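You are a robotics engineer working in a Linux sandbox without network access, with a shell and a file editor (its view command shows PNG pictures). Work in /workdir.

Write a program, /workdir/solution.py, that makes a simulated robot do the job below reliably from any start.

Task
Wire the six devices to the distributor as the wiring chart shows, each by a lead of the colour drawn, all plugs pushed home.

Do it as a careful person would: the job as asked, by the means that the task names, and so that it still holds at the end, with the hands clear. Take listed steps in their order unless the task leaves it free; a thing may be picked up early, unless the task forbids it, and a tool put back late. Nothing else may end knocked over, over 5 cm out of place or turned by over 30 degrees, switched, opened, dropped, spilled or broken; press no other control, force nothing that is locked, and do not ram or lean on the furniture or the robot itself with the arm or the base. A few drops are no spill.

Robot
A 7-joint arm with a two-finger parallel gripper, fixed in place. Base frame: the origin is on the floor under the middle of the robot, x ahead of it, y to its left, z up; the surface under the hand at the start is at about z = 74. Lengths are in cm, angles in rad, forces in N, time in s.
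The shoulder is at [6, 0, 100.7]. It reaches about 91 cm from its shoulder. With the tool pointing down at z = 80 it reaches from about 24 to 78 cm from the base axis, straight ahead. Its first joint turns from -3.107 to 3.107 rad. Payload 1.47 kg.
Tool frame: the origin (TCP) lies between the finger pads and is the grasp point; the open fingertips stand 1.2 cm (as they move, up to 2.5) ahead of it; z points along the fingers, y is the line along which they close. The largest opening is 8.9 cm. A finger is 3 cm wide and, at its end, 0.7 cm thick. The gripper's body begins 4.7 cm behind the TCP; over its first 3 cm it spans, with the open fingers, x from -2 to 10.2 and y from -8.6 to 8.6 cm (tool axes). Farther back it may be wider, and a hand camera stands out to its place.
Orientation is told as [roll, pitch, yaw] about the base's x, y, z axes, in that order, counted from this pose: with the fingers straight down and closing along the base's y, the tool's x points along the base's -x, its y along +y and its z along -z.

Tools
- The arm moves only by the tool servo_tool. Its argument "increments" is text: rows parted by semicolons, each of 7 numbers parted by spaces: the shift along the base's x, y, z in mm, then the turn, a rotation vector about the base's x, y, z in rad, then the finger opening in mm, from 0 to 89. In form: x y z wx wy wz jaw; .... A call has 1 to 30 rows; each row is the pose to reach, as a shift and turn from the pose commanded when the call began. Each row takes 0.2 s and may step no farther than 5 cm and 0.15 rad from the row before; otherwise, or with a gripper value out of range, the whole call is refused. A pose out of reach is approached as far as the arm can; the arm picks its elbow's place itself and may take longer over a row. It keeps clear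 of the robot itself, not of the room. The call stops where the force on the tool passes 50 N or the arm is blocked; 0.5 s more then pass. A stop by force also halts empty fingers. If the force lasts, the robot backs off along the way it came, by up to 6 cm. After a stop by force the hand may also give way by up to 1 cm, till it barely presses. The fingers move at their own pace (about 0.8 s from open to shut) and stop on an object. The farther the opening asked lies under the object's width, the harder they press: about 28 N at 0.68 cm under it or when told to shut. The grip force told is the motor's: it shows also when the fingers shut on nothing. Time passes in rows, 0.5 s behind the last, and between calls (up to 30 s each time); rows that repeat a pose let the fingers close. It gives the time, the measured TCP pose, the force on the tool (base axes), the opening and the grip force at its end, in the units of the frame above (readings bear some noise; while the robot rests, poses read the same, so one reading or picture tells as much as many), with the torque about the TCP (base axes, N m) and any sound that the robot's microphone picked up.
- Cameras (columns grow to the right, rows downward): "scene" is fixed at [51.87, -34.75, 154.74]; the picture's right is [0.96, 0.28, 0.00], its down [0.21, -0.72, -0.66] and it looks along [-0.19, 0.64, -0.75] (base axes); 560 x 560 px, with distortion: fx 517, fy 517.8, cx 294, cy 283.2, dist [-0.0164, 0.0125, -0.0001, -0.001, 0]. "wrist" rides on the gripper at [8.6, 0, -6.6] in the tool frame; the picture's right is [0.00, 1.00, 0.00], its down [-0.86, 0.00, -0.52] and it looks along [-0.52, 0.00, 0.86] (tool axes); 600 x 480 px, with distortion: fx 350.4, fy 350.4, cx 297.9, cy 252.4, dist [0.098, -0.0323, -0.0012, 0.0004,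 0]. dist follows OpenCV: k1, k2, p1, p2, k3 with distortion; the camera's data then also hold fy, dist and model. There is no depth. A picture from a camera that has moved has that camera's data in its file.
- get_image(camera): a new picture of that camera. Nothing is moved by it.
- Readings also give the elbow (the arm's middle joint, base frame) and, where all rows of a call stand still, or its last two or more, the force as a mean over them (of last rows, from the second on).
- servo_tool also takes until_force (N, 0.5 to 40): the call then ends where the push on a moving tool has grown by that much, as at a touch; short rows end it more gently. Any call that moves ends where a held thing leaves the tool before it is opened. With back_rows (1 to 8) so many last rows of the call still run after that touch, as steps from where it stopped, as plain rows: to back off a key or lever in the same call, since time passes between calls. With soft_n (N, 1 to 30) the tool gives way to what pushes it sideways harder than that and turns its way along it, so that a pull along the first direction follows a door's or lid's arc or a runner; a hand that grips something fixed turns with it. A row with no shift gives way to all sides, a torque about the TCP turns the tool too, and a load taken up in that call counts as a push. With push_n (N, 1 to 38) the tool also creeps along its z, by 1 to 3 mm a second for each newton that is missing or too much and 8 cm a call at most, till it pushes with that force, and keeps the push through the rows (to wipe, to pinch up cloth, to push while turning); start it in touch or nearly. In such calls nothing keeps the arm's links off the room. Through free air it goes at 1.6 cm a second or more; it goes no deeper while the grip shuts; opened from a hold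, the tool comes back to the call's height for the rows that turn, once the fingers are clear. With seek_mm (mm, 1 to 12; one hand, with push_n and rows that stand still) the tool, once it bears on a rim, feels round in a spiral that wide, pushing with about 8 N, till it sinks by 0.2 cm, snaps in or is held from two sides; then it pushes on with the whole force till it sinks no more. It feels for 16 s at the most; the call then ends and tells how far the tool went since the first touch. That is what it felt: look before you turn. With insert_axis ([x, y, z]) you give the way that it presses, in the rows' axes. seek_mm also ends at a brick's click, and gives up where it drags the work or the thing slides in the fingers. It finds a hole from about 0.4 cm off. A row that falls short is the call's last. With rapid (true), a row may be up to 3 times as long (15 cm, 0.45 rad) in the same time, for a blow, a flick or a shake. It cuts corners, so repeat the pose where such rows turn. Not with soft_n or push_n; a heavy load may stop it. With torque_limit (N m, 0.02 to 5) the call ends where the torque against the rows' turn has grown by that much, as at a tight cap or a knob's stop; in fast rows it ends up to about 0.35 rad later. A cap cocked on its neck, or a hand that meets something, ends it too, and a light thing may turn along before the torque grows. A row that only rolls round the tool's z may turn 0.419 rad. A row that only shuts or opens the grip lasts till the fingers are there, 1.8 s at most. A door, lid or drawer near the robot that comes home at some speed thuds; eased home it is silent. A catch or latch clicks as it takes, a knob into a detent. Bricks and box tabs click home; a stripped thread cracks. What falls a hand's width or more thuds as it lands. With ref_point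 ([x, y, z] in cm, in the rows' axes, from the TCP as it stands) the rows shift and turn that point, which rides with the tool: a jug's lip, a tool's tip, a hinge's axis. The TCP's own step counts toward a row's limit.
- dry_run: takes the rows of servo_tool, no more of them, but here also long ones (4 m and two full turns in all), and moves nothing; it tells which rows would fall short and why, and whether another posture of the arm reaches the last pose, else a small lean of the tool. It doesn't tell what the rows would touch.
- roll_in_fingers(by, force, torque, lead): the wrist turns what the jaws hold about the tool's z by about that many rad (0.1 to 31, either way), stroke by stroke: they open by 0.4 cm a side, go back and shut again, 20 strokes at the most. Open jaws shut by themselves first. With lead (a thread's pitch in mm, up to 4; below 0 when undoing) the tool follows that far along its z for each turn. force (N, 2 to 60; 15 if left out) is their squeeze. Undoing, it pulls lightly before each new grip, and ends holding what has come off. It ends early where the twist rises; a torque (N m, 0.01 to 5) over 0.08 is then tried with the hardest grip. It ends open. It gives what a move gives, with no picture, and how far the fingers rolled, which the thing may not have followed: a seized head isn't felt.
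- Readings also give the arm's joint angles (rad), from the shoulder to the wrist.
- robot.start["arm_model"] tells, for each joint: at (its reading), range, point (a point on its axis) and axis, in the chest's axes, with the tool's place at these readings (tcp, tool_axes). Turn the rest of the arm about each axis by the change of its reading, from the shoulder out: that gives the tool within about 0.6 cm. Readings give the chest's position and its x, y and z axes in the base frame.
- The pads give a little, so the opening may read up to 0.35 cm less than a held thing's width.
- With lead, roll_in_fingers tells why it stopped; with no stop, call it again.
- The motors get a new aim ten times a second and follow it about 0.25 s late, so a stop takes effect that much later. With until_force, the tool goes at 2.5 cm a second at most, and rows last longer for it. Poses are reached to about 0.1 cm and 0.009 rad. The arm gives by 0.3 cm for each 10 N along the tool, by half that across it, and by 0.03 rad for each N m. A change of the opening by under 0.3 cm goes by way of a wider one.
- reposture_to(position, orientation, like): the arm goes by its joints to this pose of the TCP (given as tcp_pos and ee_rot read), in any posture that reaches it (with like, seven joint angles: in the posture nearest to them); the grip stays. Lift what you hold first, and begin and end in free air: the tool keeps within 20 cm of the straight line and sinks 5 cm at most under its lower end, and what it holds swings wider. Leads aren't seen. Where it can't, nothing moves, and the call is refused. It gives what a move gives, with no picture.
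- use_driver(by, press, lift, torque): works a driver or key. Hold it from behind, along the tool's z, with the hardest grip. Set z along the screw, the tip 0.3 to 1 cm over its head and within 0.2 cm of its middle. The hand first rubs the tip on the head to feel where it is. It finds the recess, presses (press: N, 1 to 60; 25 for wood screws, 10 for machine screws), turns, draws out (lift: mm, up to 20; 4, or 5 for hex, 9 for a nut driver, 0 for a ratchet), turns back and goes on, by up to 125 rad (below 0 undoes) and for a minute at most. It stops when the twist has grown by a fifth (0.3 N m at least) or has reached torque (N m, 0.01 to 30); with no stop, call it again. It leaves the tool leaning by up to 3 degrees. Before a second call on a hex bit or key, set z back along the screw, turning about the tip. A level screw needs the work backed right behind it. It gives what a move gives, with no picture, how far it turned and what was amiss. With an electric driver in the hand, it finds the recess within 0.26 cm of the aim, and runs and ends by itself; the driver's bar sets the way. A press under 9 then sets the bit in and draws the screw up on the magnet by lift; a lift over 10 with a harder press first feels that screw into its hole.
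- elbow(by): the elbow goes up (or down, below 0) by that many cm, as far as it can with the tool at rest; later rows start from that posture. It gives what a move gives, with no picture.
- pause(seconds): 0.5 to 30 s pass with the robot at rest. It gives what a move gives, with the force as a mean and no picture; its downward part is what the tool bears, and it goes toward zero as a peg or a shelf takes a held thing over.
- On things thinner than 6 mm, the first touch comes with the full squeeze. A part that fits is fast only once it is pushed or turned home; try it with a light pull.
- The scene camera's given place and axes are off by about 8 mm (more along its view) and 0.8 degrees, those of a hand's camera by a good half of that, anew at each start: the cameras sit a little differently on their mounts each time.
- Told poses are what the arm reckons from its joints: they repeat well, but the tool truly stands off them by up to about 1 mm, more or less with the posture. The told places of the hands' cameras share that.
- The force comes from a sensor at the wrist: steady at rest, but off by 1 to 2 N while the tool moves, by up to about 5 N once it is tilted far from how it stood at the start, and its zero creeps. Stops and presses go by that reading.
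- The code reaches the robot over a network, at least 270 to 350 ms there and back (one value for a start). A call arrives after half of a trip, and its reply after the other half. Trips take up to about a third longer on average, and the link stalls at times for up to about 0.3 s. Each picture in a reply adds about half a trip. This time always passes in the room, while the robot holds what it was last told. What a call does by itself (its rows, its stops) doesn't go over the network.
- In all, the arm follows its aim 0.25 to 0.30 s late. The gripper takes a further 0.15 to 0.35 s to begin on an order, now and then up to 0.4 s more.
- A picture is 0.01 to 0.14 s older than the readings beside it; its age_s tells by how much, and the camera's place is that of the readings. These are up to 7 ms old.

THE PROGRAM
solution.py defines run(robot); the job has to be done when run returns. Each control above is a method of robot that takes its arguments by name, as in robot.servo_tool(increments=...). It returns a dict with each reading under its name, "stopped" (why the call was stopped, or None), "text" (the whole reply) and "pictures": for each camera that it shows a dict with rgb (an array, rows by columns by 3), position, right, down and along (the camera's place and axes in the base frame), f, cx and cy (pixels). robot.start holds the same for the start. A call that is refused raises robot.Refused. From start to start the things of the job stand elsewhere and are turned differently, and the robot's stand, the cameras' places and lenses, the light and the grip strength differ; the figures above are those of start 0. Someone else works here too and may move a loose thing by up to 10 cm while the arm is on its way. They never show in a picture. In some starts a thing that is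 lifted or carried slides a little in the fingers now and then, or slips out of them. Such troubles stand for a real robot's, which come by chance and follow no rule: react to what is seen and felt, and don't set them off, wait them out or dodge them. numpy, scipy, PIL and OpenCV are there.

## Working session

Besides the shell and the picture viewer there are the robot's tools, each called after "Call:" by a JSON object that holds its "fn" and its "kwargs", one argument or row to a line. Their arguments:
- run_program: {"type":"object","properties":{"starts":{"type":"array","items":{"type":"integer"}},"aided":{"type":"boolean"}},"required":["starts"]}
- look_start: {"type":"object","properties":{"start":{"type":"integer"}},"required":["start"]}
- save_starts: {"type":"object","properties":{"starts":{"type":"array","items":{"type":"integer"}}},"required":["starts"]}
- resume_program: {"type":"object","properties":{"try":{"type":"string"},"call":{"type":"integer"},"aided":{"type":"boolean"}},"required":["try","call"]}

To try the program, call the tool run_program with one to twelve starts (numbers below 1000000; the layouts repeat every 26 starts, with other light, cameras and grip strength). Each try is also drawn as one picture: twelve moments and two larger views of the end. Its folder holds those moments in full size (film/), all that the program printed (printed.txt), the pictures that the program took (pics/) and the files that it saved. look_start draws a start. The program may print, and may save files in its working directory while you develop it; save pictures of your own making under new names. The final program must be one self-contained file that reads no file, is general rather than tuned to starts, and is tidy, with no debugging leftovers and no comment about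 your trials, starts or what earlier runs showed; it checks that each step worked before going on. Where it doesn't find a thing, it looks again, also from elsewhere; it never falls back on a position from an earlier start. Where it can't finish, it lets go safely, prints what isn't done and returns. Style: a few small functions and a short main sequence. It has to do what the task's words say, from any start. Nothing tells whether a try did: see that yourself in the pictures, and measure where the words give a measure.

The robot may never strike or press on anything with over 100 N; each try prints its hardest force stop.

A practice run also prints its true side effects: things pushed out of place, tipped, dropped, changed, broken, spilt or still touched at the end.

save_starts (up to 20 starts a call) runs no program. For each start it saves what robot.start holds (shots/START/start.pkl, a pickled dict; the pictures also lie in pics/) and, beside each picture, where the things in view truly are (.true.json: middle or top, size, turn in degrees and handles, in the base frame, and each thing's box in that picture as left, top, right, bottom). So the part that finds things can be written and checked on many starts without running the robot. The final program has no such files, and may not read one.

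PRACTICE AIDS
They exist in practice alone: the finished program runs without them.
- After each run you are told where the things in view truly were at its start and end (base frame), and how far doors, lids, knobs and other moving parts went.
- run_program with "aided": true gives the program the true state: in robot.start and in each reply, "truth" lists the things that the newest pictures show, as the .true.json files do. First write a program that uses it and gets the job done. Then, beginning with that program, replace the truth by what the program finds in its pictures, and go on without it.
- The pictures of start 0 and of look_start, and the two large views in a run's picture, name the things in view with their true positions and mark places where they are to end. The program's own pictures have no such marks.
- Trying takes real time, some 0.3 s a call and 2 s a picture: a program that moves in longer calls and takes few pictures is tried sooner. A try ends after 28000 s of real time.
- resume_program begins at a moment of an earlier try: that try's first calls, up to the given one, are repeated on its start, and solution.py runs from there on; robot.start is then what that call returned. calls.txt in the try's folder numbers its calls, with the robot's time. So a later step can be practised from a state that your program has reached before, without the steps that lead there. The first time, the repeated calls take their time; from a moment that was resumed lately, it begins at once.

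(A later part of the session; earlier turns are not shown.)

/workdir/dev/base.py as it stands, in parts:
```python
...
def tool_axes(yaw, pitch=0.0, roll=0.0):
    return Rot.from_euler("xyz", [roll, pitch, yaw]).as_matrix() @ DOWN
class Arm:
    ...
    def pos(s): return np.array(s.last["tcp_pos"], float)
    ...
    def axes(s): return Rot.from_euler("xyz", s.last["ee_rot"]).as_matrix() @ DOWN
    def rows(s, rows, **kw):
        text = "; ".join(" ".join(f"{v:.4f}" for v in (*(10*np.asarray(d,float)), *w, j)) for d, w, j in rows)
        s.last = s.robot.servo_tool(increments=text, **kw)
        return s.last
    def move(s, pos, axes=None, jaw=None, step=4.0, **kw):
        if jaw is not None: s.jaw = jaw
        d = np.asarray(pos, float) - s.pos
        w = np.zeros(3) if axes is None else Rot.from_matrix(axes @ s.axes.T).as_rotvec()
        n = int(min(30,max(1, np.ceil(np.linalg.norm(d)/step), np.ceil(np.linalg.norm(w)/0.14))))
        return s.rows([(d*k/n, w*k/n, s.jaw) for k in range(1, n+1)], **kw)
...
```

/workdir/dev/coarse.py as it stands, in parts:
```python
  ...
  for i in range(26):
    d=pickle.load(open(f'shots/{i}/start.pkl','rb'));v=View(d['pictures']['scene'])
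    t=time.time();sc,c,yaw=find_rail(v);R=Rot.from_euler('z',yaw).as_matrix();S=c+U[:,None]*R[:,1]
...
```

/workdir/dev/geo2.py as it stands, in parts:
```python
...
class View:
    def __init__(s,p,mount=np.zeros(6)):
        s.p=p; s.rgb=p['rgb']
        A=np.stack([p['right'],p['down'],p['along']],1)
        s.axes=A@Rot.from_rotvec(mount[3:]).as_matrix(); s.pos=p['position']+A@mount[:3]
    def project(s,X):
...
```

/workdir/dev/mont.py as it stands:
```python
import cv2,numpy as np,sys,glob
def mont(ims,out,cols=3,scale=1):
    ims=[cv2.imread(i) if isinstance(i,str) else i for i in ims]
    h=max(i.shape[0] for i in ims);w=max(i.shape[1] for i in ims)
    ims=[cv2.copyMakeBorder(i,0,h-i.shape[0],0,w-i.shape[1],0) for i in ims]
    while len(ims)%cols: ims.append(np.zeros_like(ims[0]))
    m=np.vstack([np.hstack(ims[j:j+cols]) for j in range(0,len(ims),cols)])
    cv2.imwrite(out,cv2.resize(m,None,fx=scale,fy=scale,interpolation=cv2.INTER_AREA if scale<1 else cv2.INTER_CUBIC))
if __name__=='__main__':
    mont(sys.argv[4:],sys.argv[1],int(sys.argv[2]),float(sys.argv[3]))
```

View /workdir/tmp/m0.png

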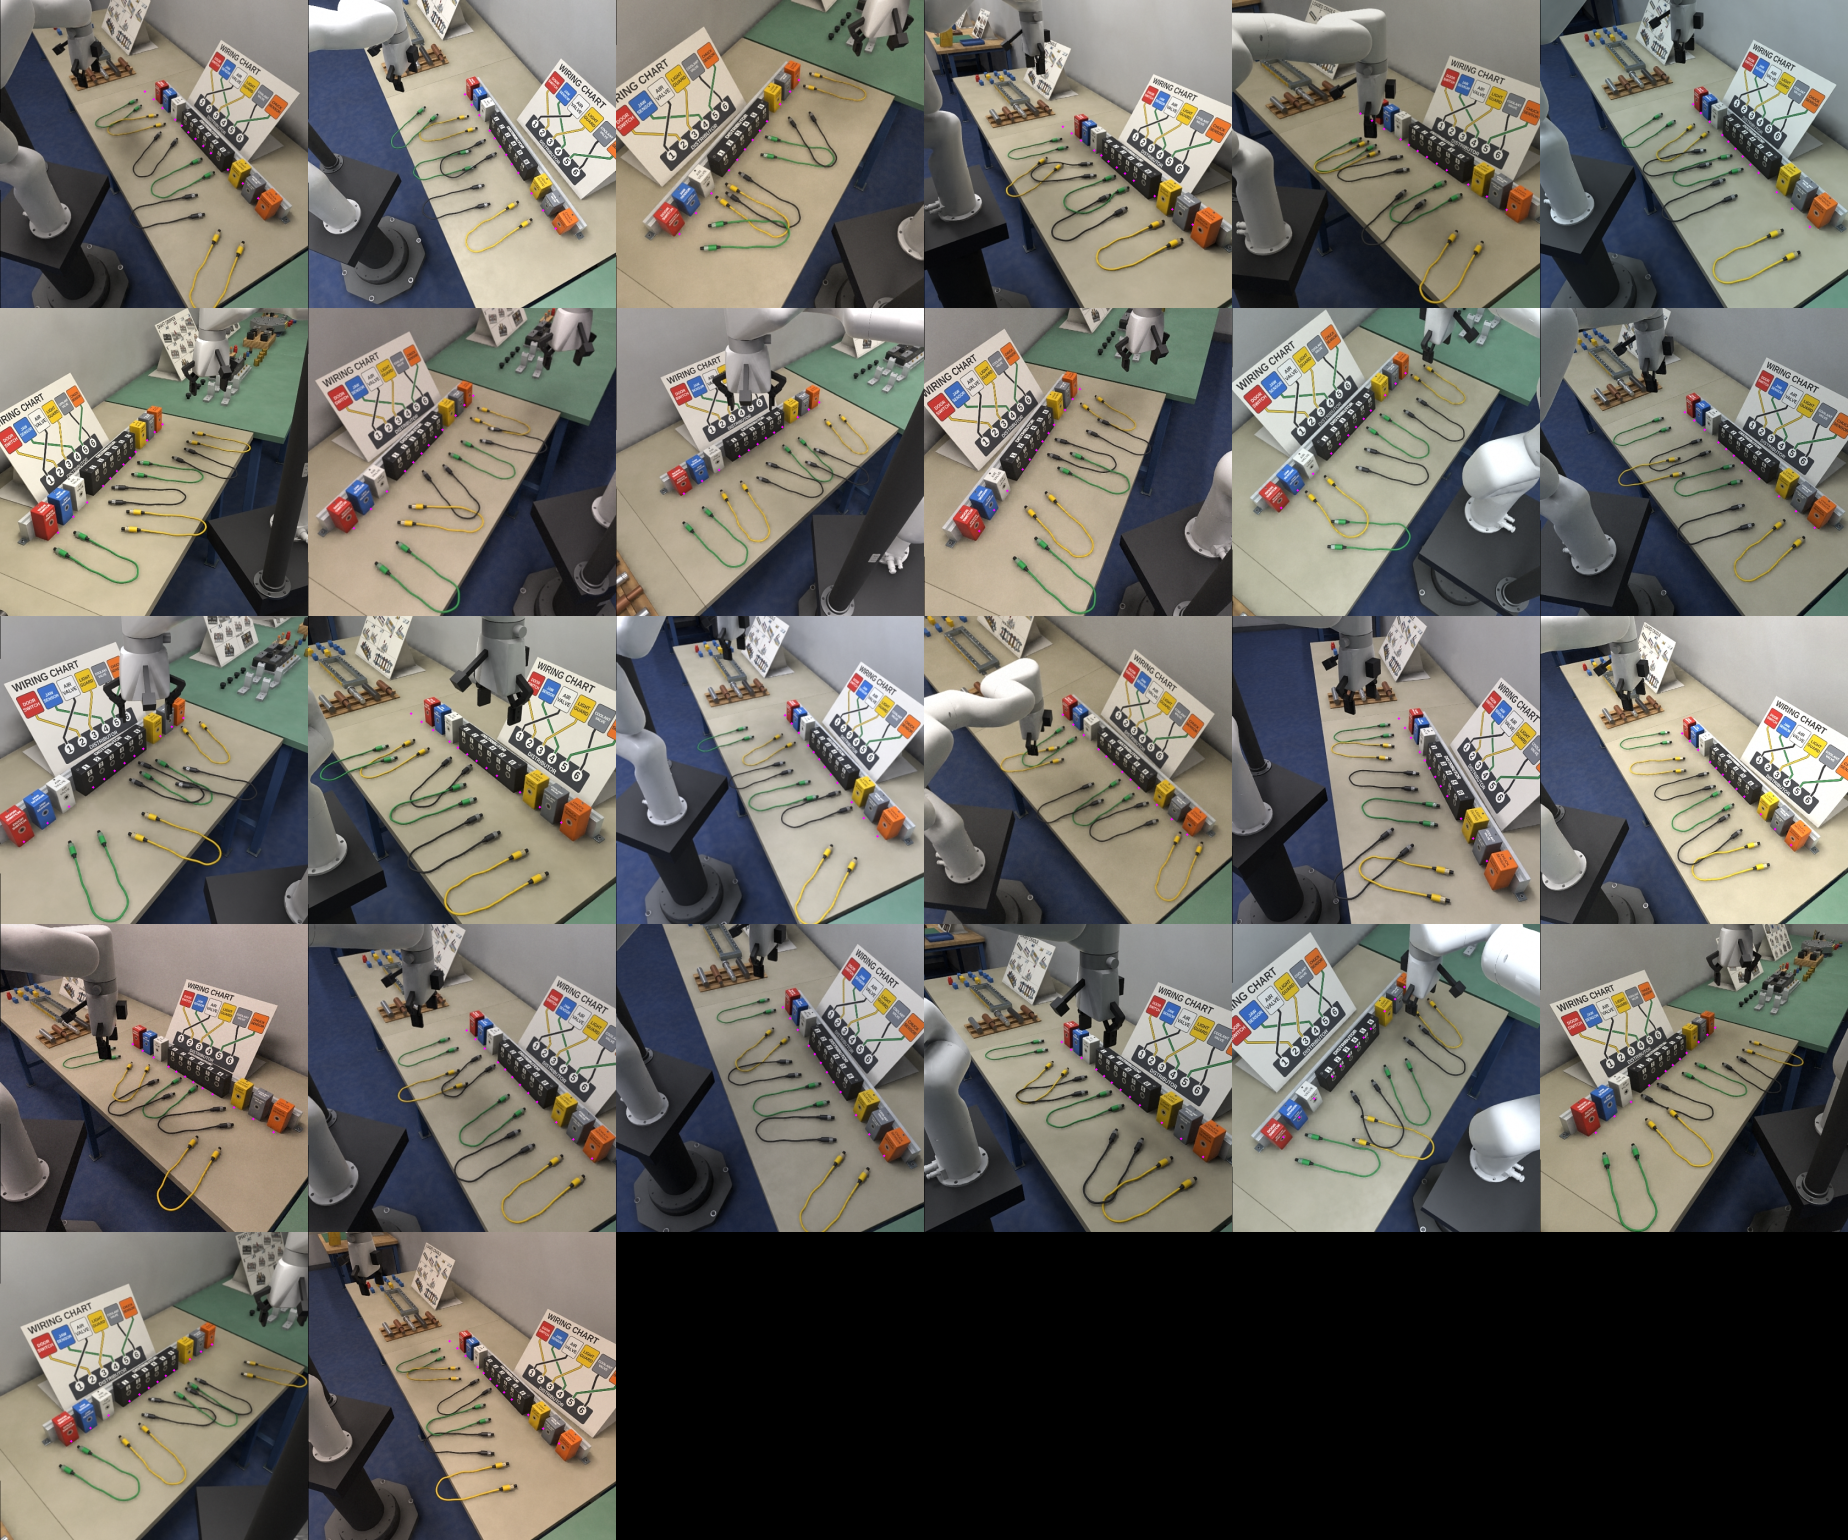

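```bash
cd /workdir; cat > solution.py <<'EOF'
import sys;sys.path.insert(0,'/workdir/dev')
from geo2 import *
def B(h,t,l=0): return Rot.from_euler('ZXY',[h,l,-t]).as_matrix()@np.diag([1.,-1,-1])
CAM=np.array([8.65,0,-6.7])
def run(robot):
    a=Arm(robot); log=[]
    def shot():
        r=robot.get_image(camera='wrist'); p=r['pictures']['wrist']
        log.append((a.pos,a.axes,p)); print('  shot',len(log)-1,a.axes.T@(p['position']-a.pos)); return r
    def rep(tag):
        r=a.last;print(tag,r['time_s'],r['tcp_pos'],r['ee_rot'],r['contact_force'],r['moment'],r['finger_gap'],r['gripper_force'],r['joint angles'],r['text'].split('\n')[12:])
    def go(p,h=0,t=0,l=0,jaw=None,**kw):
        a.move(p,B(h,t,l),jaw,**kw); rep(f'move {np.round(p,2)}')
    def look(c,h,t,l=0):
        go(np.array(c)-B(h,t,l)@CAM,h,t,l); shot()
    a.move([42,4,100],tool_axes(.6,-.3));shot()
    look([42,4,104],-1.6,.5,.5)
    look([48,4,98],-.8,.8,.3)
    look([48,4,120],0,1.1)
    look([48,4,98],0,.8)
    a.last=robot.pause(seconds=.5);rep('pause');shot()
    a.last=robot.pause(seconds=.5);rep('pause')
    look([48,4,98],.8,.6,-.2)
    look([48,31,98],0,.8)
    look([48,-23,98],0,.8)
    look([44,-20,110],0,.544)
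    look([44,4,110],0,.544)
    look([44,28,110],0,.544)
    look([49,-26.7,94],0,.544)
    t=.3;R=B(0,t)
    # plug point (2.75 from the tip) in the tool frame
    h=2.5*np.cos(t)+1.5*np.sin(t)+.1
    tcp=np.array([48.9-.3-np.tan(t)*(h-.75),-26.7,74+h])
    go(tcp+[0,0,4],0,t,jaw=24);shot()
    go(tcp+[0,0,.6],0,t)
    go(tcp+[0,0,-1],0,t,step=.1,until_force=3)
    go(np.r_[tcp[:2],a.pos[2]+.12],0,t)
    go(a.pos,0,t,jaw=0);shot()
    off=a.pos-[48.9+2.75,a.pos[1],74.75];print('off',off)
    go(a.pos+[0,0,5],0,t);shot()
    S=np.array([58.04,-23.05,79.0])
    for dy,dz in ((.9,0),(.4,0),(.25,0),(0,0)):
        go(S+off+[-.8,dy,dz],0,t);go(S+off+[-.8,dy,dz],0,t)
        go(S+off+[1.5,dy,dz],0,t,step=.1,until_force=4)
        a.last=robot.pause(seconds=.5);rep('pause');print('   tip rel',a.pos-off-S)
    shot()
    for k in range(10):
        a.rows([([.15,0,0],[0,0,0],0)]*3);rep('push');print('   tip rel',a.pos-off-S)
        if abs(a.last['contact_force'][0])>28:break
    r=shot();print([x for x in r['truth'] if x['name']=='yellow plug'])
    go(a.pos,0,t,jaw=25)
    go(a.pos+[-2,0,7],0,t);shot()
    look([50,-23,100],0,.544)
    robot.get_image(camera='scene')
    pickle.dump(log,open('log.pkl','wb'))
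EOF
```

```text
(no output)
```

Call:
{"fn": "run_program", "kwargs": {
  "starts": [21],
  "aided": true
}}

```text
start 21: the program ran to its end; ended at 101 s after 70 calls; force stops 0; side effects: none; picture: runs/004_start21/film.png
truly, at the start (base frame, cm): yellow lead middle [35.6, 18.8, 74.4]; yellow plug middle [45.0, 28.4, 74.7], turned -58.0 degrees; yellow plug middle [47.6, 21.4, 74.8], turned -55.0 degrees; green lead middle [36.3, 46.1, 74.3]; green plug middle [49.2, 46.7, 74.7], turned -105.0 degrees; green plug middle [47.2, 39.3, 74.7], turned -105.0 degrees; black lead middle [34.7, -21.9, 74.5]; black plug middle [43.5, -12.5, 74.7], turned -56.0 degrees; black plug middle [47.2, -18.9, 74.7], turned -61.0 degrees; yellow lead middle [36.7, -30.3, 74.4]; yellow plug middle [48.9, -26.7, 74.7], turned -90.0 degrees; yellow plug middle [49.1, -34.3, 74.7], turned -90.0 degrees; black lead middle [36.1, 15.4, 74.5]; black plug middle [50.1, 15.5, 74.7], turned -99.0 degrees; black plug middle [45.7, 8.5, 74.7], turned -104.0 degrees; green lead middle [39.5, 1.8, 74.3]
truly, at the end (base frame, cm): yellow lead middle [35.6, 18.8, 74.4]; yellow plug middle [45.0, 28.4, 74.7], turned -58.0 degrees; yellow plug middle [47.6, 21.4, 74.8], turned -55.0 degrees; green lead middle [36.3, 46.1, 74.3]; green plug middle [49.2, 46.7, 74.7], turned -105.0 degrees; green plug middle [47.2, 39.3, 74.7], turned -105.0 degrees; black lead middle [34.7, -22.0, 74.5]; black plug middle [43.5, -12.5, 74.8], turned -57.0 degrees; black plug middle [47.1, -18.8, 74.8], turned -61.0 degrees; yellow lead middle [42.0, -26.5, 75.6]; yellow plug middle [56.4, -23.0, 79.0], turned -90.0 degrees; yellow plug middle [50.9, -35.4, 74.8], turned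 -108.0 degrees; black lead middle [36.1, 15.4, 74.5]; black plug middle [50.1, 15.5, 74.7], turned -99.0 degrees; black plug middle [45.7, 8.5, 74.7], turned -104.0 degrees; green lead middle [39.5, 1.8, 74.3]
23.04, 81.22] [-0.004, 0.293, 3.142] [-11.4, 4.0, 2.3] [0.05, 0.17, 0.11] 1.49 27.3 [-2.965, -1.105, 1.897, 1.623, -1.74, -1.194, 1.747] ['chest axes: [[1.0, 0.0, 0.0003], [0.0, 1.0, -0.0001], [-0.0003, 0.0001, 1.0]]']
   tip rel [0.74 0.01 0.01]
push 88.6 [55.33, -23.05, 81.19] [-0.004, 0.295, 3.142] [-8.8, 3.0, 1.3] [0.07, 0.15, 0.1] 1.49 27.9 [-2.965, -1.107, 1.897, 1.618, -1.738, -1.194, 1.749] ['chest axes: [[1.0, 0.0, 0.0002], [0.0, 1.0, -0.0001], [-0.0002, 0.0001, 1.0]]']
   tip rel [ 0.96  0.   -0.02]
push 90.1 [55.49, -23.03, 81.19] [-0.004, 0.295, 3.142] [-8.7, 2.8, 1.4] [0.1, 0.16, 0.09] 1.49 27.5 [-2.969, -1.11, 1.899, 1.607, -1.738, -1.194, 1.758] ['chest axes: [[1.0, 0.0, 0.0002], [0.0, 1.0, -0.0001], [-0.0002, 0.0001, 1.0]]', 'heard: snap']
   tip rel [ 1.12  0.02 -0.02]
push 91.6 [55.53, -23.03, 81.19] [-0.004, 0.293, 3.14] [-12.5, 3.7, 2.3] [0.1, 0.13, 0.11] 1.49 27.9 [-2.971, -1.112, 1.899, 1.6, -1.74, -1.197, 1.763] ['chest axes: [[1.0, 0.0, 0.0003], [0.0, 1.0, -0.0001], [-0.0003, 0.0001, 1.0]]']
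   tip rel [ 1.16  0.02 -0.02]
push 93.1 [55.54, -23.04, 81.19] [-0.005, 0.29, 3.138] [-15.9, 4.4, 3.1] [0.08, 0.19, 0.11] 1.49 28.3 [-2.972, -1.115, 1.897, 1.593, -1.744, -1.201, 1.77] ['chest axes: [[1.0, 0.0, 0.0004], [0.0, 1.0, -0.0001], [-0.0004, 0.0001, 1.0]]']
   tip rel [ 1.17  0.01 -0.02]
  shot 17 [ 8.668  0.024 -6.701]
[{'name': 'yellow plug', 'centre': [45.0, 28.4, 74.7], 'size': [1.5, 1.5, 5.5], 'yaw': -58.0, 'tilt': 90, 'foot_top_z': [74.0, 75.5]}, {'name': 'yellow plug', 'centre': [47.6, 21.4, 74.8], 'size': [1.5, 1.5, 5.5], 'yaw': -55.0, 'tilt': 88, 'foot_top_z': [73.9, 75.7]}, {'name': 'yellow plug', 'centre': [56.4, -23.0, 79.0], 'size': [1.5, 1.5, 5.5], 'yaw': -90.0, 'tilt': 89, 'foot_top_z': [78.2, 79.9]}, {'name': 'yellow plug', 'centre': [50.9, -35.5, 74.8], 'size': [1.5, 1.5, 5.5], 'yaw': -108.0, 'tilt': 90, 'foot_top_z': [73.9, 75.6]}]
move [ 55.54 -23.04  81.19] 96.1 [55.89, -23.29, 81.2] [0.01, 0.304, 3.14] [-4.9, -1.0, 0.3] [-0.06, 0.15, 0.03] 2.47 0.1 [-2.965, -1.114, 1.894, 1.602, -1.73, -1.185, 1.761] []
move [ 53.89 -23.29  88.2 ] 97.5 [54.19, -23.02, 88.19] [-0.005, 0.312, -3.136] [-0.2, 0.1, 0.2] [0.0, 0.0, -0.01] 2.47 0.1 [-2.925, -1.016, 1.785, 1.618, -1.813, -1.292, 1.778] []
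  shot 18 [ 8.631  0.081 -6.726]
move [ 46.07 -23.    89.79] 99.5 [46.07, -23.0, 89.78] [0.0, 0.539, 3.14] [0.4, 0.0, 0.2] [0.0, 0.09, 0.0] 2.47 0.0 [-2.78, -0.714, 1.676, 2.197, -1.689, -1.136, 1.271] []
  shot 19 [ 8.71   0.034 -6.711]
```

```bash
cd /workdir; sed -e "s/'chest axes[^']*'//" runs/004_start21/printed.txt | cut -c1-260 | head -75; F=(runs/004_start21/pics/*wrist.png); python3 dev/mont.py tmp/m0.png 4 .8 ${F[@]:1:20} runs/004_start21/pics/*[1-9]*scene.png
```

```text
  shot 0 [ 8.658  0.036 -6.677]
move [46.93  8.24 95.2 ] 5.0 [46.96, 8.24, 95.08] [-0.55, 0.431, 1.285] [-0.2, 0.2, 0.0] [-0.03, -0.01, -0.01] 8.88 0.1 [-0.534, -0.435, 0.956, 2.499, -0.454, 0.752, 2.456] []
  shot 1 [ 8.692 -0.016 -6.702]
move [49.45  7.11 87.61] 7.6 [49.42, 7.15, 87.64] [-0.429, 0.759, 2.04] [0.1, 0.3, 0.2] [-0.02, 0.03, -0.05] 8.88 0.0 [-1.026, -0.464, 1.29, 2.637, -1.309, 0.183, 2.55] []
  shot 2 [ 8.719  0.02  -6.662]
move [ 50.05   4.   109.25] 10.6 [50.05, 3.91, 109.31] [0.007, 1.098, -3.137] [-0.1, 0.0, -0.1] [0.0, -0.03, -0.03] 8.88 0.1 [-1.037, -0.771, 0.616, 2.569, -1.522, -0.668, 1.679] []
  shot 3 [ 8.66  -0.003 -6.654]
move [46.78  4.   87.13] 13.2 [46.75, 3.96, 87.07] [-0.002, 0.797, -3.142] [-0.1, -0.3, 0.0] [0.02, -0.02, 0.01] 8.88 0.1 [-1.421, -0.586, 1.328, 2.925, -0.78, -0.712, 0.993] []
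  shot 4 [ 8.663 -0.044 -6.731]
pause 15.0 [46.76, 4.01, 87.11] [-0.002, 0.799, -3.142] [0.3, -0.2, 0.0] [0.01, 0.04, 0.01] 8.88 0.0 [-1.419, -0.588, 1.326, 2.925, -0.782, -0.712, 0.995] []
  shot 5 [ 8.662  0.006 -6.699]
pause 16.9 [46.76, 4.01, 87.11] [-0.002, 0.799, -3.142] [0.1, 0.1, 0.0] [-0.01, 0.02, -0.02] 8.88 0.0 [-1.419, -0.588, 1.326, 2.925, -0.782, -0.712, 0.995] []
move [47.15  0.15 87.79] 19.0 [47.21, 0.1, 87.82] [0.24, 0.588, -2.206] [0.1, 0.1, 0.3] [-0.01, 0.03, -0.01] 8.88 0.2 [-2.231, -0.309, 1.717, 2.508, -1.691, -0.817, 0.632] []
  shot 6 [ 8.692 -0.02  -6.647]
move [46.78 31.   87.13] 22.0 [46.73, 31.08, 87.04] [0.005, 0.796, -3.14] [0.3, 0.5, 0.2] [-0.03, 0.07, -0.07] 8.88 0.0 [-0.993, -0.597, 1.696, 2.485, -0.628, 0.016, 1.532] []
  shot 7 [ 8.663 -0.024 -6.718]
move [ 46.78 -23.    87.13] 26.2 [46.78, -23.05, 87.16] [-0.003, 0.799, 3.14] [-0.1, -0.3, -0.3] [0.01, -0.04, -0.01] 8.88 0.1 [-2.993, -0.607, 1.951, 2.436, -1.3, -1.131, 0.775] []
  shot 8 [ 8.683 -0.042 -6.692]
move [ 40.07 -20.    99.79] 28.4 [40.13, -19.91, 99.77] [0.003, 0.546, -3.14] [0.5, 0.3, 0.0] [-0.02, 0.05, -0.03] 8.88 0.1 [-2.381, -0.595, 1.168, 2.246, -1.977, -1.236, 1.433] []
  shot 9 [ 8.669  0.016 -6.738]
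move [40.07  4.   99.79] 31.0 [40.02, 4.02, 99.81] [0.003, 0.546, 3.141] [0.0, 0.1, 0.1] [-0.01, 0.01, -0.02] 8.88 0.0 [-1.532, -1.108, 0.843, 2.503, -1.922, -1.314, 2.007] []
  shot 10 [ 8.683  0.048 -6.683]
move [40.07 28.   99.79] 33.8 [40.12, 27.96, 99.75] [-0.009, 0.543, 3.142] [0.0, 0.2, 0.2] [-0.02, 0.02, -0.03] 8.88 0.0 [-1.286, -1.384, 1.026, 2.035, -1.838, -1.436, 2.843] []
  shot 11 [ 8.673  0.041 -6.727]
move [ 45.07 -26.7   83.79] 38.4 [45.03, -26.73, 83.81] [0.004, 0.541, 3.14] [0.1, 0.1, -0.2] [-0.02, 0.0, -0.01] 8.88 0.1 [-3.03, -0.796, 1.89, 2.197, -1.546, -1.124, 1.068] []
  shot 12 [ 8.678  0.03  -6.697]
move [ 47.93 -26.7   80.93] 40.2 [47.98, -26.78, 80.96] [-0.005, 0.302, 3.14] [0.4, -0.4, 0.4] [0.05, 0.04, 0.0] 2.45 0.1 [-3.032, -0.991, 1.909, 1.859, -1.754, -1.147, 1.475] []
  shot 13 [ 8.588 -0.043 -6.688]
move [ 47.93 -26.7   77.53] 41.8 [47.82, -26.7, 77.53] [0.004, 0.298, -3.14] [-0.1, 0.0, 0.3] [-0.01, 0.01, -0.01] 2.35 0.1 [-3.046, -1.033, 1.962, 1.892, -1.684, -1.101, 1.412] []
move [ 47.93 -26.7   75.93] 44.6 [47.9, -26.62, 76.85] [0.002, 0.297, -3.14] [-0.1, 0.2, 0.6] [0.03, 0.02, 0.0] 2.35 0.3 [-3.051, -1.044, 1.974, 1.894, -1.67, -1.094, 1.401] ["stopped in row 10: the force on the tool changed by as much as was asked; the comman
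move [ 47.93 -26.7   76.97] 45.7 [47.97, -26.7, 76.96] [-0.005, 0.302, 3.14] [0.3, -0.1, 0.2] [0.02, 0.05, 0.01] 2.35 0.0 [-3.06, -1.044, 1.977, 1.887, -1.669, -1.101, 1.401] []
move [ 47.97 -26.7   76.96] 47.3 [47.98, -26.68, 76.96] [0.009, 0.306, -3.138] [0.3, -0.1, 0.0] [0.01, 0.05, -0.01] 1.49 27.7 [-3.047, -1.038, 1.972, 1.902, -1.662, -1.089, 1.391] []
  shot 14 [ 8.646  0.023 -6.686]
off [-3.67  0.    2.21]
move [ 47.98 -26.68  81.96] 49.1 [47.96, -26.74, 81.93] [-0.007, 0.298, 3.138] [0.2, 0.1, -0.4] [-0.02, 0.02, -0.02] 1.49 27.1 [-3.019, -0.993, 1.883, 1.848, -1.765, -1.175, 1.492] []
  shot 15 [ 8.688 -0.05  -6.725]
move [ 53.57 -22.15  81.21] 50.9 [53.57, -22.21, 81.22] [0.005, 0.297, -3.142] [0.3, -0.5, -0.2] [0.04, 0.04, 0.01] 1.49 27.7 [-2.909, -1.052, 1.89, 1.742, -1.749, -1.15, 1.688] []
move [ 53.57 -22.15  81.21] 52.0 [53.6, -22.1, 81.23] [-0.004, 0.304, 3.142] [0.0, -0.3, -0.4] [0.04, 0.0, 0.01] 1.49 27.8 [-2.915, -1.047, 1.897, 1.747, -1.742, -1.154, 1.679] []
move [ 55.87 -22.15  81.21] 55.3 [54.4, -22.06, 81.17] [-0.004, 0.304, 3.142] [-0.9, 0.0, -0.5] [0.0, -0.03, 0.0] 1.49 27.3 [-2.923, -1.065, 1.901, 1.705, -1.742, -1.161, 1.709] ["stopped in row 12: the force on the tool changed by as much as was asked; the co
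pause 56.6 [54.4, -22.07, 81.17] [-0.004, 0.304, -3.141] [-0.5, -0.2, -0.4] [0.02, 0.0, 0.0] 1.49 28.3 [-2.923, -1.065, 1.901, 1.705, -1.742, -1.161, 1.709] []
   tip rel [ 0.03  0.98 -0.04]
move [ 53.57 -22.65  81.21] 57.7 [53.6, -22.58, 81.29] [0.005, 0.299, -3.14] [0.2, 0.3, -0.2] [-0.04, 0.03, -0.02] 1.49 27.7 [-2.922, -1.056, 1.89, 1.731, -1.745, -1.159, 1.684] []
move [ 53.57 -22.65  81.21] 58.8 [53.57, -22.7, 81.16] [0.005, 0.299, -3.14] [0.0, 0.2, -0.3] [-0.02, 0.0, -0.02] 1.49 28.0 [-2.925, -1.058, 1.892, 1.731, -1.744, -1.157, 1.681] []
move [ 55.87 -22.65  81.21] 62.2 [54.42, -22.69, 81.19] [-0.002, 0.297, 3.142] [-0.8, -0.3, -0.3] [0.02, 0.0, 0.0] 1.49 27.6 [-2.943, -1.077, 1.899, 1.679, -1.744, -1.173, 1.716] ["stopped in row 13: the force on the tool changed by as much as was asked; the c
pause 63.6 [54.42, -22.7, 81.19] [-0.002, 0.297, 3.142] [-0.6, -0.2, -0.3] [0.03, 0.01, 0.0] 1.49 27.9 [-2.943, -1.077, 1.899, 1.679, -1.744, -1.173, 1.716] []
   tip rel [ 0.05  0.35 -0.02]
move [ 53.57 -22.8   81.21] 64.7 [53.59, -22.79, 81.19] [-0.002, 0.298, 3.141] [-0.1, 0.3, -0.1] [-0.04, -0.01, -0.01] 1.49 28.0 [-2.934, -1.065, 1.892, 1.721, -1.74, -1.168, 1.682] []
move [ 53.57 -22.8   81.21] 65.8 [53.59, -22.8, 81.16] [-0.002, 0.297, 3.142] [-0.2, 0.0, -0.3] [0.0, -0.03, 0.0] 1.49 27.9 [-2.934, -1.065, 1.892, 1.719, -1.74, -1.169, 1.684] []
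move [ 55.87 -22.8   81.21] 69.0 [54.41, -22.81, 81.2] [0.003, 0.304, -3.142] [-0.8, -0.3, 0.1] [0.04, 0.0, 0.0] 1.49 27.8 [-2.939, -1.075, 1.894, 1.691, -1.735, -1.169, 1.703] ["stopped in row 12: the force on the tool changed by as much as was asked; the com
pause 70.4 [54.41, -22.81, 81.21] [0.003, 0.304, -3.142] [-0.5, -0.1, -0.1] [0.02, 0.02, 0.0] 1.49 27.6 [-2.939, -1.075, 1.895, 1.691, -1.735, -1.169, 1.703] []
   tip rel [0.04 0.24 0.  ]
move [ 53.57 -23.05  81.21] 71.4 [53.56, -23.05, 81.22] [-0.002, 0.299, -3.142] [0.1, 0.2, -0.5] [-0.04, -0.01, -0.01] 1.49 27.8 [-2.941, -1.07, 1.89, 1.714, -1.738, -1.175, 1.681] []
move [ 53.57 -23.05  81.21] 72.5 [53.55, -23.06, 81.2] [-0.002, 0.296, -3.141] [0.0, 0.1, -0.1] [-0.02, 0.01, -0.01] 1.49 28.1 [-2.943, -1.07, 1.89, 1.712, -1.738, -1.175, 1.682] []
move [ 55.87 -23.05  81.21] 76.3 [54.72, -23.01, 81.17] [0.002, 0.304, -3.14] [0.2, 0.6, -0.2] [-0.04, 0.02, -0.01] 1.49 27.3 [-2.95, -1.087, 1.895, 1.667, -1.731, -1.176, 1.712] ["stopped in row 14: the force on the tool changed by as much as was asked; the c
pause 77.6 [54.72, -23.01, 81.17] [0.002, 0.304, -3.14] [1.0, 0.3, 0.0] [-0.01, 0.01, 0.0] 1.49 28.0 [-2.95, -1.087, 1.895, 1.667, -1.731, -1.176, 1.712] []
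   tip rel [ 0.35  0.04 -0.04]
  shot 16 [ 8.651  0.023 -6.697]
push 79.6 [54.72, -23.02, 81.18] [0.0, 0.302, -3.14] [-1.9, 2.0, 0.9] [0.01, 0.03, 0.05] 1.49 27.8 [-2.953, -1.089, 1.895, 1.662, -1.733, -1.18, 1.716] []
   tip rel [ 0.35  0.03 -0.03]
push 81.1 [54.84, -23.03, 81.2] [0.0, 0.3, -3.14] [-3.5, 2.1, 0.9] [0.02, 0.04, 0.06] 1.49 28.2 [-2.955, -1.093, 1.895, 1.655, -1.735, -1.182, 1.723] []
   tip rel [ 0.47  0.02 -0.01]
push 82.7 [54.91, -23.04, 81.18] [-0.002, 0.299, -3.142] [-5.2, 2.7, 0.9] [0.02, 0.08, 0.06] 1.49 27.9 [-2.958, -1.094, 1.897, 1.646, -1.735, -1.185, 1.73] []
   tip rel [ 0.54  0.01 -0.03]
push 84.2 [54.96, -23.04, 81.19] [-0.002, 0.297, 3.141] [-7.2, 2.6, 1.3] [0.04, 0.12, 0.07] 1.49 27.9 [-2.958, -1.098, 1.895, 1.641, -1.737, -1.187, 1.735] []
   tip rel [ 0.59  0.01 -0.02]
push 85.7 [55.03, -23.03, 81.19] [-0.004, 0.295, 3.142] [-9.2, 3.8, 1.9] [0.05, 0.19, 0.11] 1.49 27.5 [-2.964, -1.101, 1.897, 1.63, -1.74, -1.192, 1.74] []
   tip rel [ 0.66  0.02 -0.02]
push 87.1 [55.11, -23.04, 81.22] [-0.004, 0.293, 3.142] [-11.4, 4.0, 2.3] [0.05, 0.17, 0.11] 1.49 27.3 [-2.965, -1.105, 1.897, 1.623, -1.74, -1.194, 1.747] []
   tip rel [0.74 0.01 0.01]
push 88.6 [55.33, -23.05, 81.19] [-0.004, 0.295, 3.142] [-8.8, 3.0, 1.3] [0.07, 0.15, 0.1] 1.49 27.9 [-2.965, -1.107, 1.897, 1.618, -1.738, -1.194, 1.749] []
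   tip rel [ 0.96  0.   -0.02]
push 90.1 [55.49, -23.03, 81.19] [-0.004, 0.295, 3.142] [-8.7, 2.8, 1.4] [0.1, 0.16, 0.09] 1.49 27.5 [-2.969, -1.11, 1.899, 1.607, -1.738, -1.194, 1.758] [, 'heard: snap']
   tip rel [ 1.12  0.02 -0.02]
push 91.6 [55.53, -23.03, 81.19] [-0.004, 0.293, 3.14] [-12.5, 3.7, 2.3] [0.1, 0.13, 0.11] 1.49 27.9 [-2.971, -1.112, 1.899, 1.6, -1.74, -1.197, 1.763] []
   tip rel [ 1.16  0.02 -0.02]
```

View /workdir/tmp/m0.png

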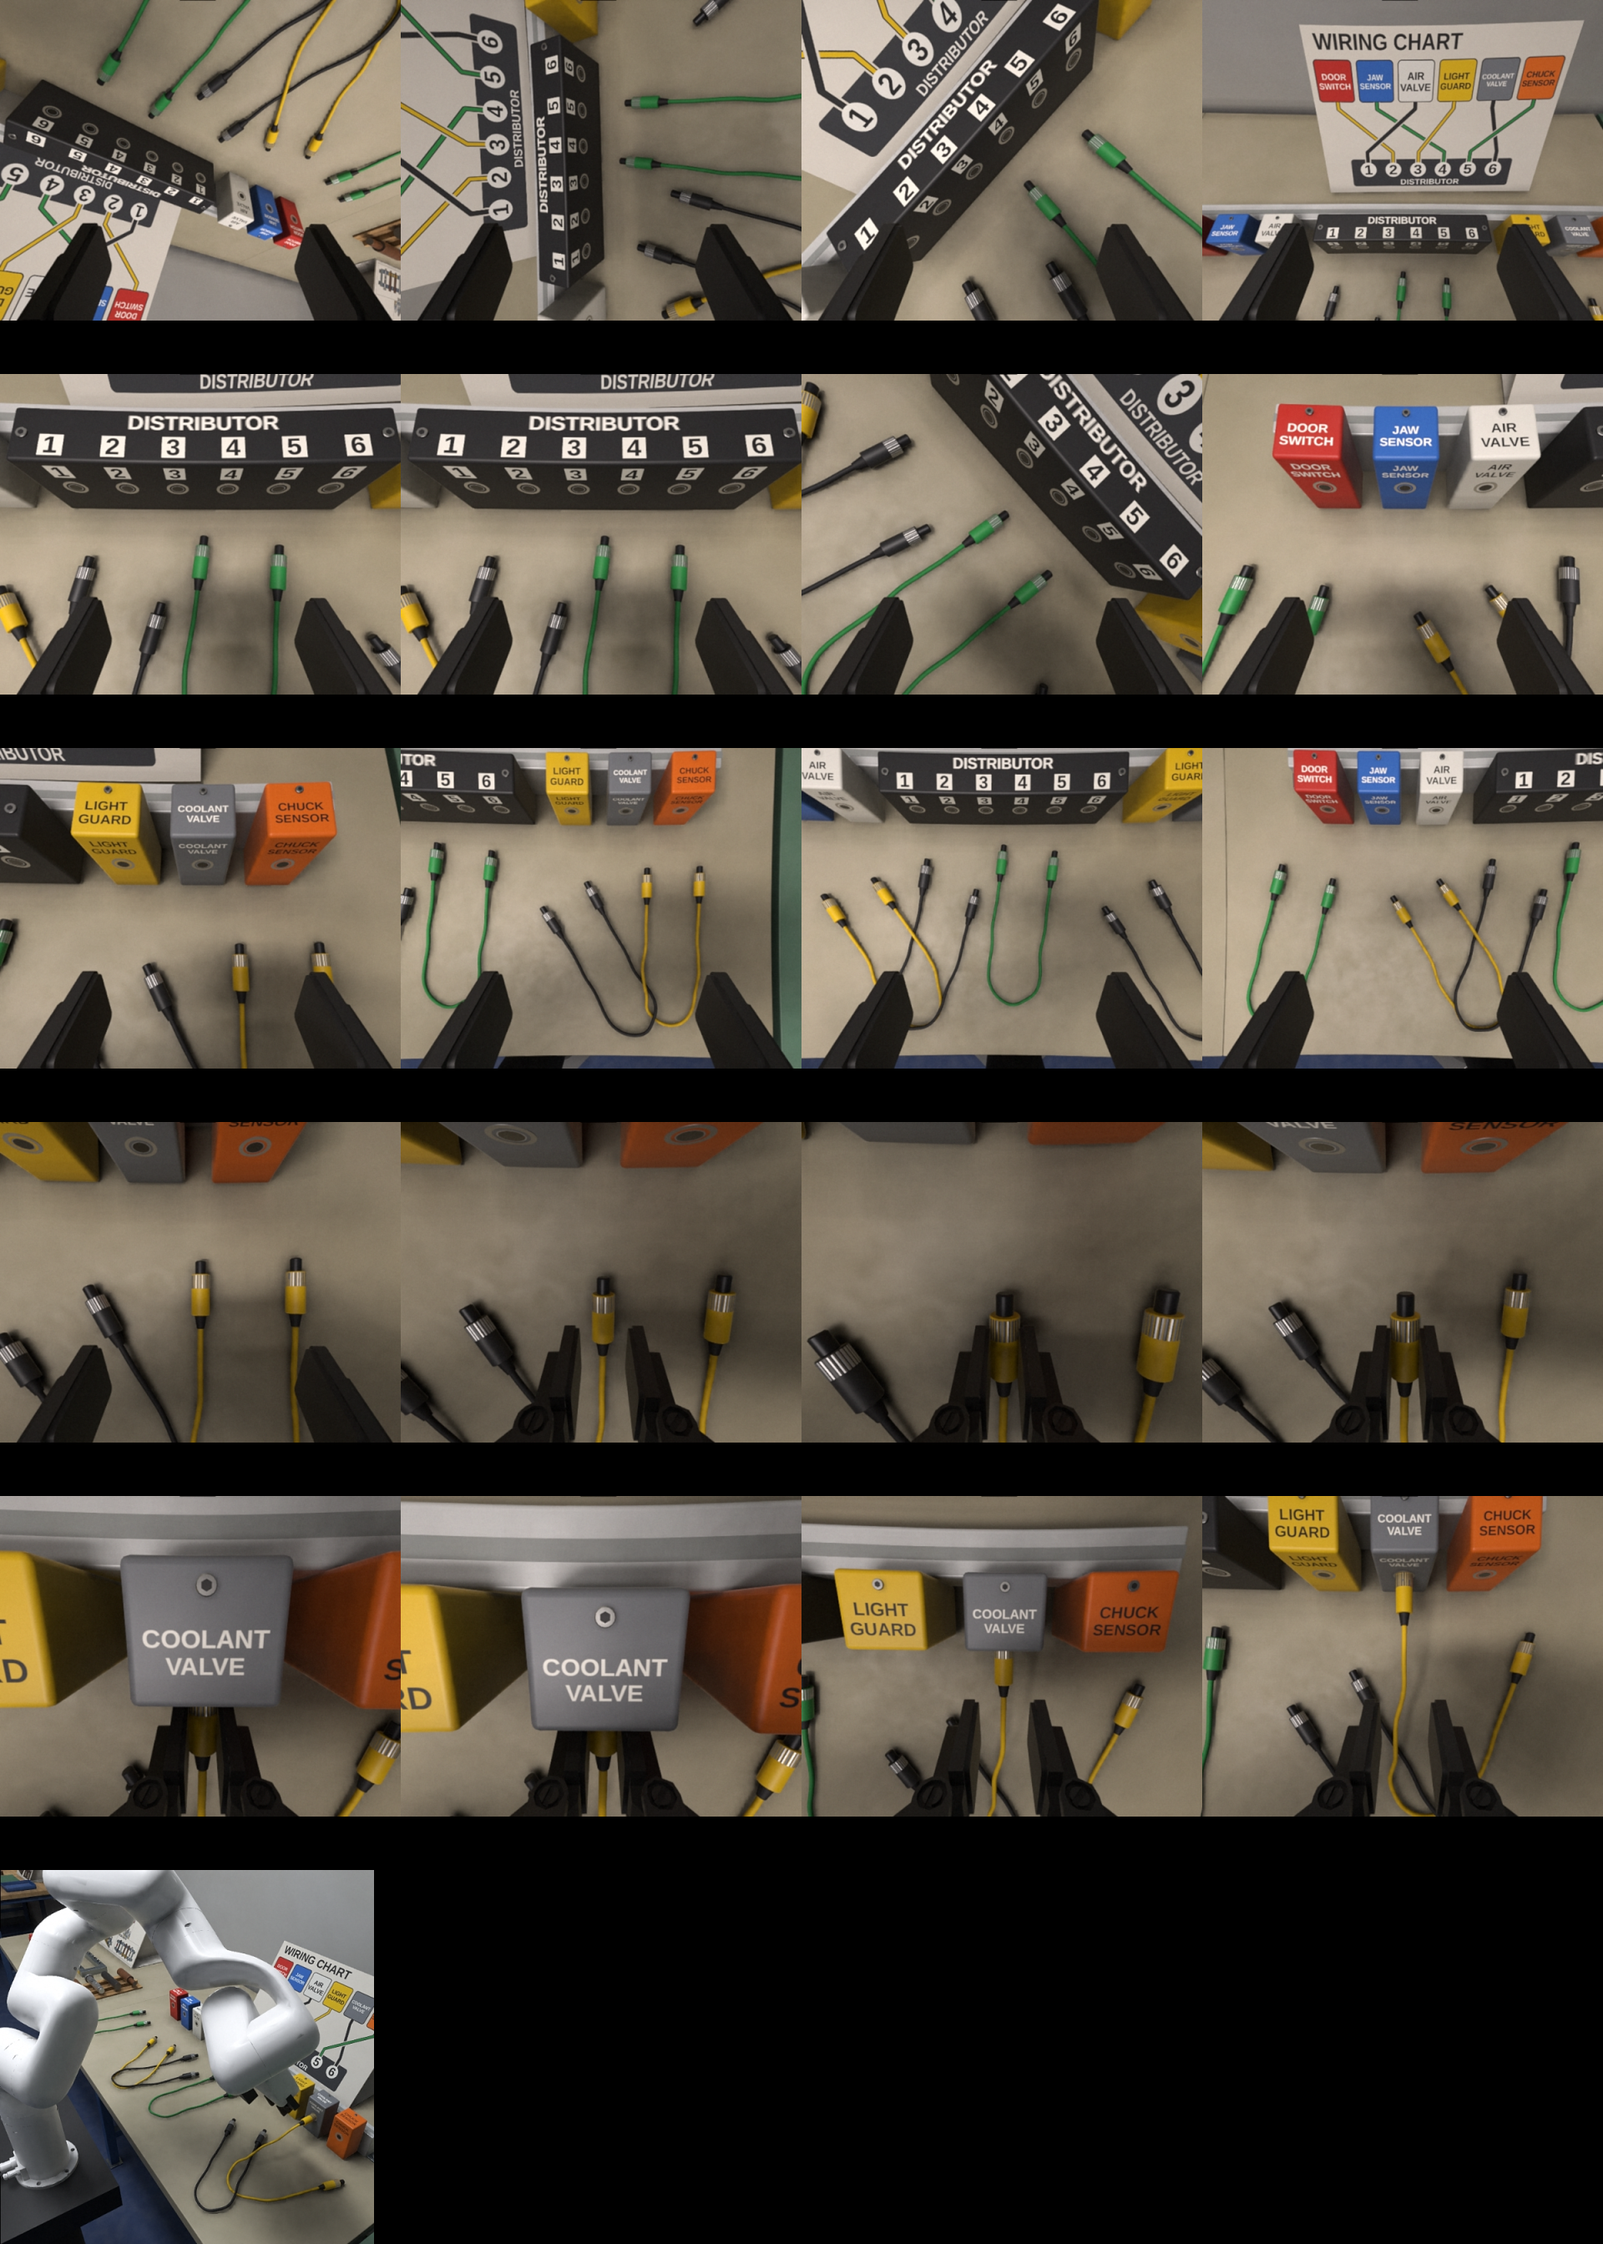

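```bash
cd /workdir; cat > solution.py <<'EOF'
import sys;sys.path.insert(0,'/workdir/dev')
from geo2 import *
def B(h,t,l=0): return Rot.from_euler('ZXY',[h,l,-t]).as_matrix()@np.diag([1.,-1,-1])
CAM=np.array([8.66,0,-6.7])
def run(robot):
    a=Arm(robot); log=[]
    def shot():
        r=robot.get_image(camera='wrist'); p=r['pictures']['wrist']
        log.append((a.pos,a.axes,p)); print('  shot',len(log)-1,[(x['centre'],x['yaw'],x['tilt']) for x in r['truth'] if x['name']=='yellow plug'][2:]); return r
    def rep(tag):
        r=a.last;print(tag,r['time_s'],r['tcp_pos'],r['ee_rot'],r['contact_force'],r['finger_gap'],r['gripper_force'],[x[:200] for x in r['text'].split('\n')[12:] if 'chest' not in x and 'as was asked' not in x])
    def go(p,h=0,t=0,l=0,jaw=None,q=0,**kw):
        a.move(p,B(h,t,l),jaw,**kw)
        if not q: rep(f'move {np.round(p,2)}')
    def look(c,h,t,l=0):
        go(np.array(c)-B(h,t,l)@CAM,h,t,l); a.last=robot.pause(seconds=.5); print(a.last['joint angles']);shot()
    look([42,4,99],-2.3,0)
    look([48,8,98],-1.4,.3)
    look([54,4,125],0,.82)
    look([46,4,104],0,.45)
    look([48,0,98],1.4,.3)
    look([42,16,99],2.3,0)
    look([45,32,112],0,.3)
    look([45,4,112],0,.3)
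    look([45,-24,112],0,.3)
    a.last=robot.reposture_to(position=list(a.pos),orientation=a.last['ee_rot'],like=[-.6,0,0,2,0,1,-.6]);rep('repost');print(a.last)
    print(robot.dry_run(increments='400 0 0 0 0 0 30'))
    look([49,-22.7,90],0,.3)
    look([49,-30.7,90],0,.3)
    t=.0
    h=2.5*np.cos(t)+1.5*np.sin(t)+.1
    tcp=np.array([48.9-.4-np.tan(t)*(h-.75),-26.7,74+h])
    go(tcp+[0,0,4],0,t,jaw=22);shot()
    go(tcp+[0,0,.6],0,t)
    go(tcp+[0,0,-1],0,t,step=.1,until_force=3)
    go(np.r_[tcp[:2],a.pos[2]+.12],0,t)
    go(a.pos,0,t,jaw=0);shot()
    off=a.pos-[48.9+2.75,a.pos[1],74.75];print('off',off)
    go(a.pos+[0,0,5],0,t);shot()
    S=np.array([58.04,-23.05,79.0])
    for dy,dz in [(y,0) for y in np.arange(-.25,.26,.05)]+[(0,y) for y in np.arange(-.25,.26,.05)]:
        go(S+off+[-.5,dy,dz],0,t,q=1);a.last=robot.pause(seconds=.5);p0=a.pos-off-S
        go(a.pos+[1.5,0,0],0,t,step=.15,until_force=4,q=1)
        a.last=robot.pause(seconds=.5);print(p0,'   tip rel',a.pos-off-S,a.last['contact_force'])
    shot()
    for dy,dz in [(.2,0),(0,.3),(-.25,-.25)]:
        go(S+off+[-.5,dy,dz],0,t);go(a.pos+[1.5,0,0],0,t,step=.15,until_force=3)
        a.rows([([0,0,0],[0,0,0],0)]*3,push_n=18,seek_mm=5,insert_axis=[1,0,0]);rep('seek');print('   tip rel',a.pos-off-S,{k:v for k,v in a.last.items() if k not in ('truth','text')});shot()
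        for k in range(14):
            a.rows([([-.2,0,0],[0,0,0],0)]*3);rep('pull')
            if (a.pos-off-S)[0]<-.1:break
        shot()
    pickle.dump(log,open('log.pkl','wb'))
EOF
```

```text
(no output)
```

Call:
{"fn": "run_program", "kwargs": {
  "starts": [21],
  "aided": true
}}

```text
start 21: the program ran to its end; ended at 270 s after 170 calls; force stops 0; side effects: yellow lead a is still touched; picture: runs/005_start21/film.png
truly, at the start (base frame, cm): yellow lead middle [35.6, 18.8, 74.4]; yellow plug middle [45.0, 28.4, 74.7], turned -58.0 degrees; yellow plug middle [47.6, 21.4, 74.8], turned -55.0 degrees; green lead middle [36.3, 46.1, 74.3]; green plug middle [49.2, 46.7, 74.7], turned -105.0 degrees; green plug middle [47.2, 39.3, 74.7], turned -105.0 degrees; black lead middle [34.7, -21.9, 74.5]; black plug middle [43.5, -12.5, 74.7], turned -56.0 degrees; black plug middle [47.2, -18.9, 74.7], turned -61.0 degrees; yellow lead middle [36.7, -30.3, 74.4]; yellow plug middle [48.9, -26.7, 74.7], turned -90.0 degrees; yellow plug middle [49.1, -34.3, 74.7], turned -90.0 degrees; black lead middle [36.1, 15.4, 74.5]; black plug middle [50.1, 15.5, 74.7], turned -99.0 degrees; black plug middle [45.7, 8.5, 74.7], turned -104.0 degrees; green lead middle [39.5, 1.8, 74.3]
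truly, at the end (base frame, cm): yellow lead middle [35.6, 18.8, 74.4]; yellow plug middle [45.0, 28.4, 74.7], turned -58.0 degrees; yellow plug middle [47.6, 21.4, 74.8], turned -55.0 degrees; green lead middle [36.3, 46.1, 74.3]; green plug middle [49.2, 46.7, 74.7], turned -105.0 degrees; green plug middle [47.2, 39.3, 74.7], turned -105.0 degrees; black lead middle [34.7, -22.0, 74.5]; black plug middle [43.5, -12.5, 74.8], turned -57.0 degrees; black plug middle [47.1, -18.8, 74.8], turned -61.0 degrees; yellow lead middle [41.8, -26.3, 75.8]; yellow plug middle [54.9, -23.0, 79.1], turned -90.0 degrees; yellow plug middle [51.8, -35.9, 74.8], turned -113.0 degrees; black lead middle [36.1, 15.4, 74.5]; black plug middle [50.1, 15.5, 74.7], turned -99.0 degrees; black plug middle [45.7, 8.5, 74.7], turned -104.0 degrees; green lead middle [39.5, 1.8, 74.3]
31] [-0.1, -0.3, 0.5] 1.49 28.7 ['heard: pop']
pull 243.5 [55.02, -22.86, 81.09] [0.054, -0.023, 3.131] [0.3, 0.0, -0.1] 1.49 28.5 []
pull 244.9 [54.82, -22.92, 81.04] [0.054, -0.023, 3.131] [0.5, 0.1, -0.1] 1.49 27.7 []
  shot 18 [([55.1, -23.0, 79.1], -91.0, 87), ([51.8, -35.9, 74.8], -111.0, 90)]
move [ 54.49 -23.3   80.69] 246.7 [54.48, -23.35, 80.68] [0.002, 0.002, 3.142] [-0.1, 0.2, -0.2] 1.49 28.1 []
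move [ 55.98 -23.35  80.68] 248.9 [55.07, -23.3, 80.6] [0.002, 0.0, 3.142] [0.0, -0.2, -0.2] 1.49 27.9 []
seek 257.1 [56.24, -23.07, 81.12] [-0.014, -0.049, -3.135] [-1.3, 0.0, 0.3] 1.49 27.7 ['heard: snap', 'stopped in row 3: it sank and bears again, or is held from two sides; the commanded pose is now the measured one']
   tip rel [ 1.25 -0.02  0.18] {'stopped': 'stopped in row 3: it sank and bears again, or is held from two sides; the commanded pose is now the measured one', 'time_s': 257.1, 'tcp_pos': [56.24, -23.07, 81.12], 'ee_rot': [-0.014, -0.049, -3.135], 'contact_force': [-1.3, 0.0, 0.3], 'mean force': [-7.68, 0.7, 0.35], 'moment': [0.04, -0.04, -0.01], 'finger_gap': 1.49, 'gripper_force': 27.7, 'joint angles': [-0.29, 0.504, -0.155, 1.826, 0.087, 0.869, -0.492], 'elbow': [23.7, -6.07, 123.91], "joints allow a turn about the tool's z of": [4.014, -3.142], 'the tool went since the first touch': [1.15, 0.26, 0.51], 'chest position': [0.01, -0.01, 100.68], 'chest axes': [[1.0, 0.0001, 0.0], [-0.0001, 1.0, 0.0], [0.0, 0.0, 1.0]], 'heard': 'snap', 'stopped in row 3': 'it sank and bears again, or is held from two sides; the commanded pose is now the measured one', 'pictures': {}}
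  shot 19 [([56.4, -23.0, 79.1], -90.0, 86), ([51.8, -35.9, 74.8], -113.0, 90)]
pull 259.1 [56.23, -23.07, 81.11] [-0.012, -0.046, -3.134] [2.9, -0.2, -1.3] 1.49 27.3 []
pull 260.6 [56.22, -23.06, 81.11] [-0.01, -0.042, -3.135] [8.1, -1.9, -3.7] 1.49 27.5 []
pull 262.1 [56.11, -23.07, 81.11] [-0.011, -0.04, -3.133] [9.6, -1.9, -4.3] 1.49 28.2 []
pull 263.6 [55.89, -23.07, 81.12] [-0.011, -0.04, -3.135] [9.8, -2.3, -4.6] 1.49 28.2 []
pull 265.1 [55.26, -23.08, 81.15] [-0.014, -0.051, -3.135] [-0.1, -0.8, 0.9] 1.49 28.2 ['heard: pop']
pull 266.5 [55.1, -23.03, 81.07] [-0.014, -0.051, -3.135] [0.3, -0.2, -0.2] 1.49 27.5 []
pull 268.0 [54.91, -23.09, 81.07] [-0.014, -0.051, -3.135] [0.4, 0.0, -0.2] 1.49 27.8 []
pull 269.5 [54.7, -23.05, 81.07] [-0.014, -0.051, -3.135] [0.4, -0.2, -0.2] 1.49 27.7 []
  shot 20 [([54.9, -23.0, 79.1], -90.0, 86), ([51.8, -35.9, 74.8], -113.0, 90)]
```

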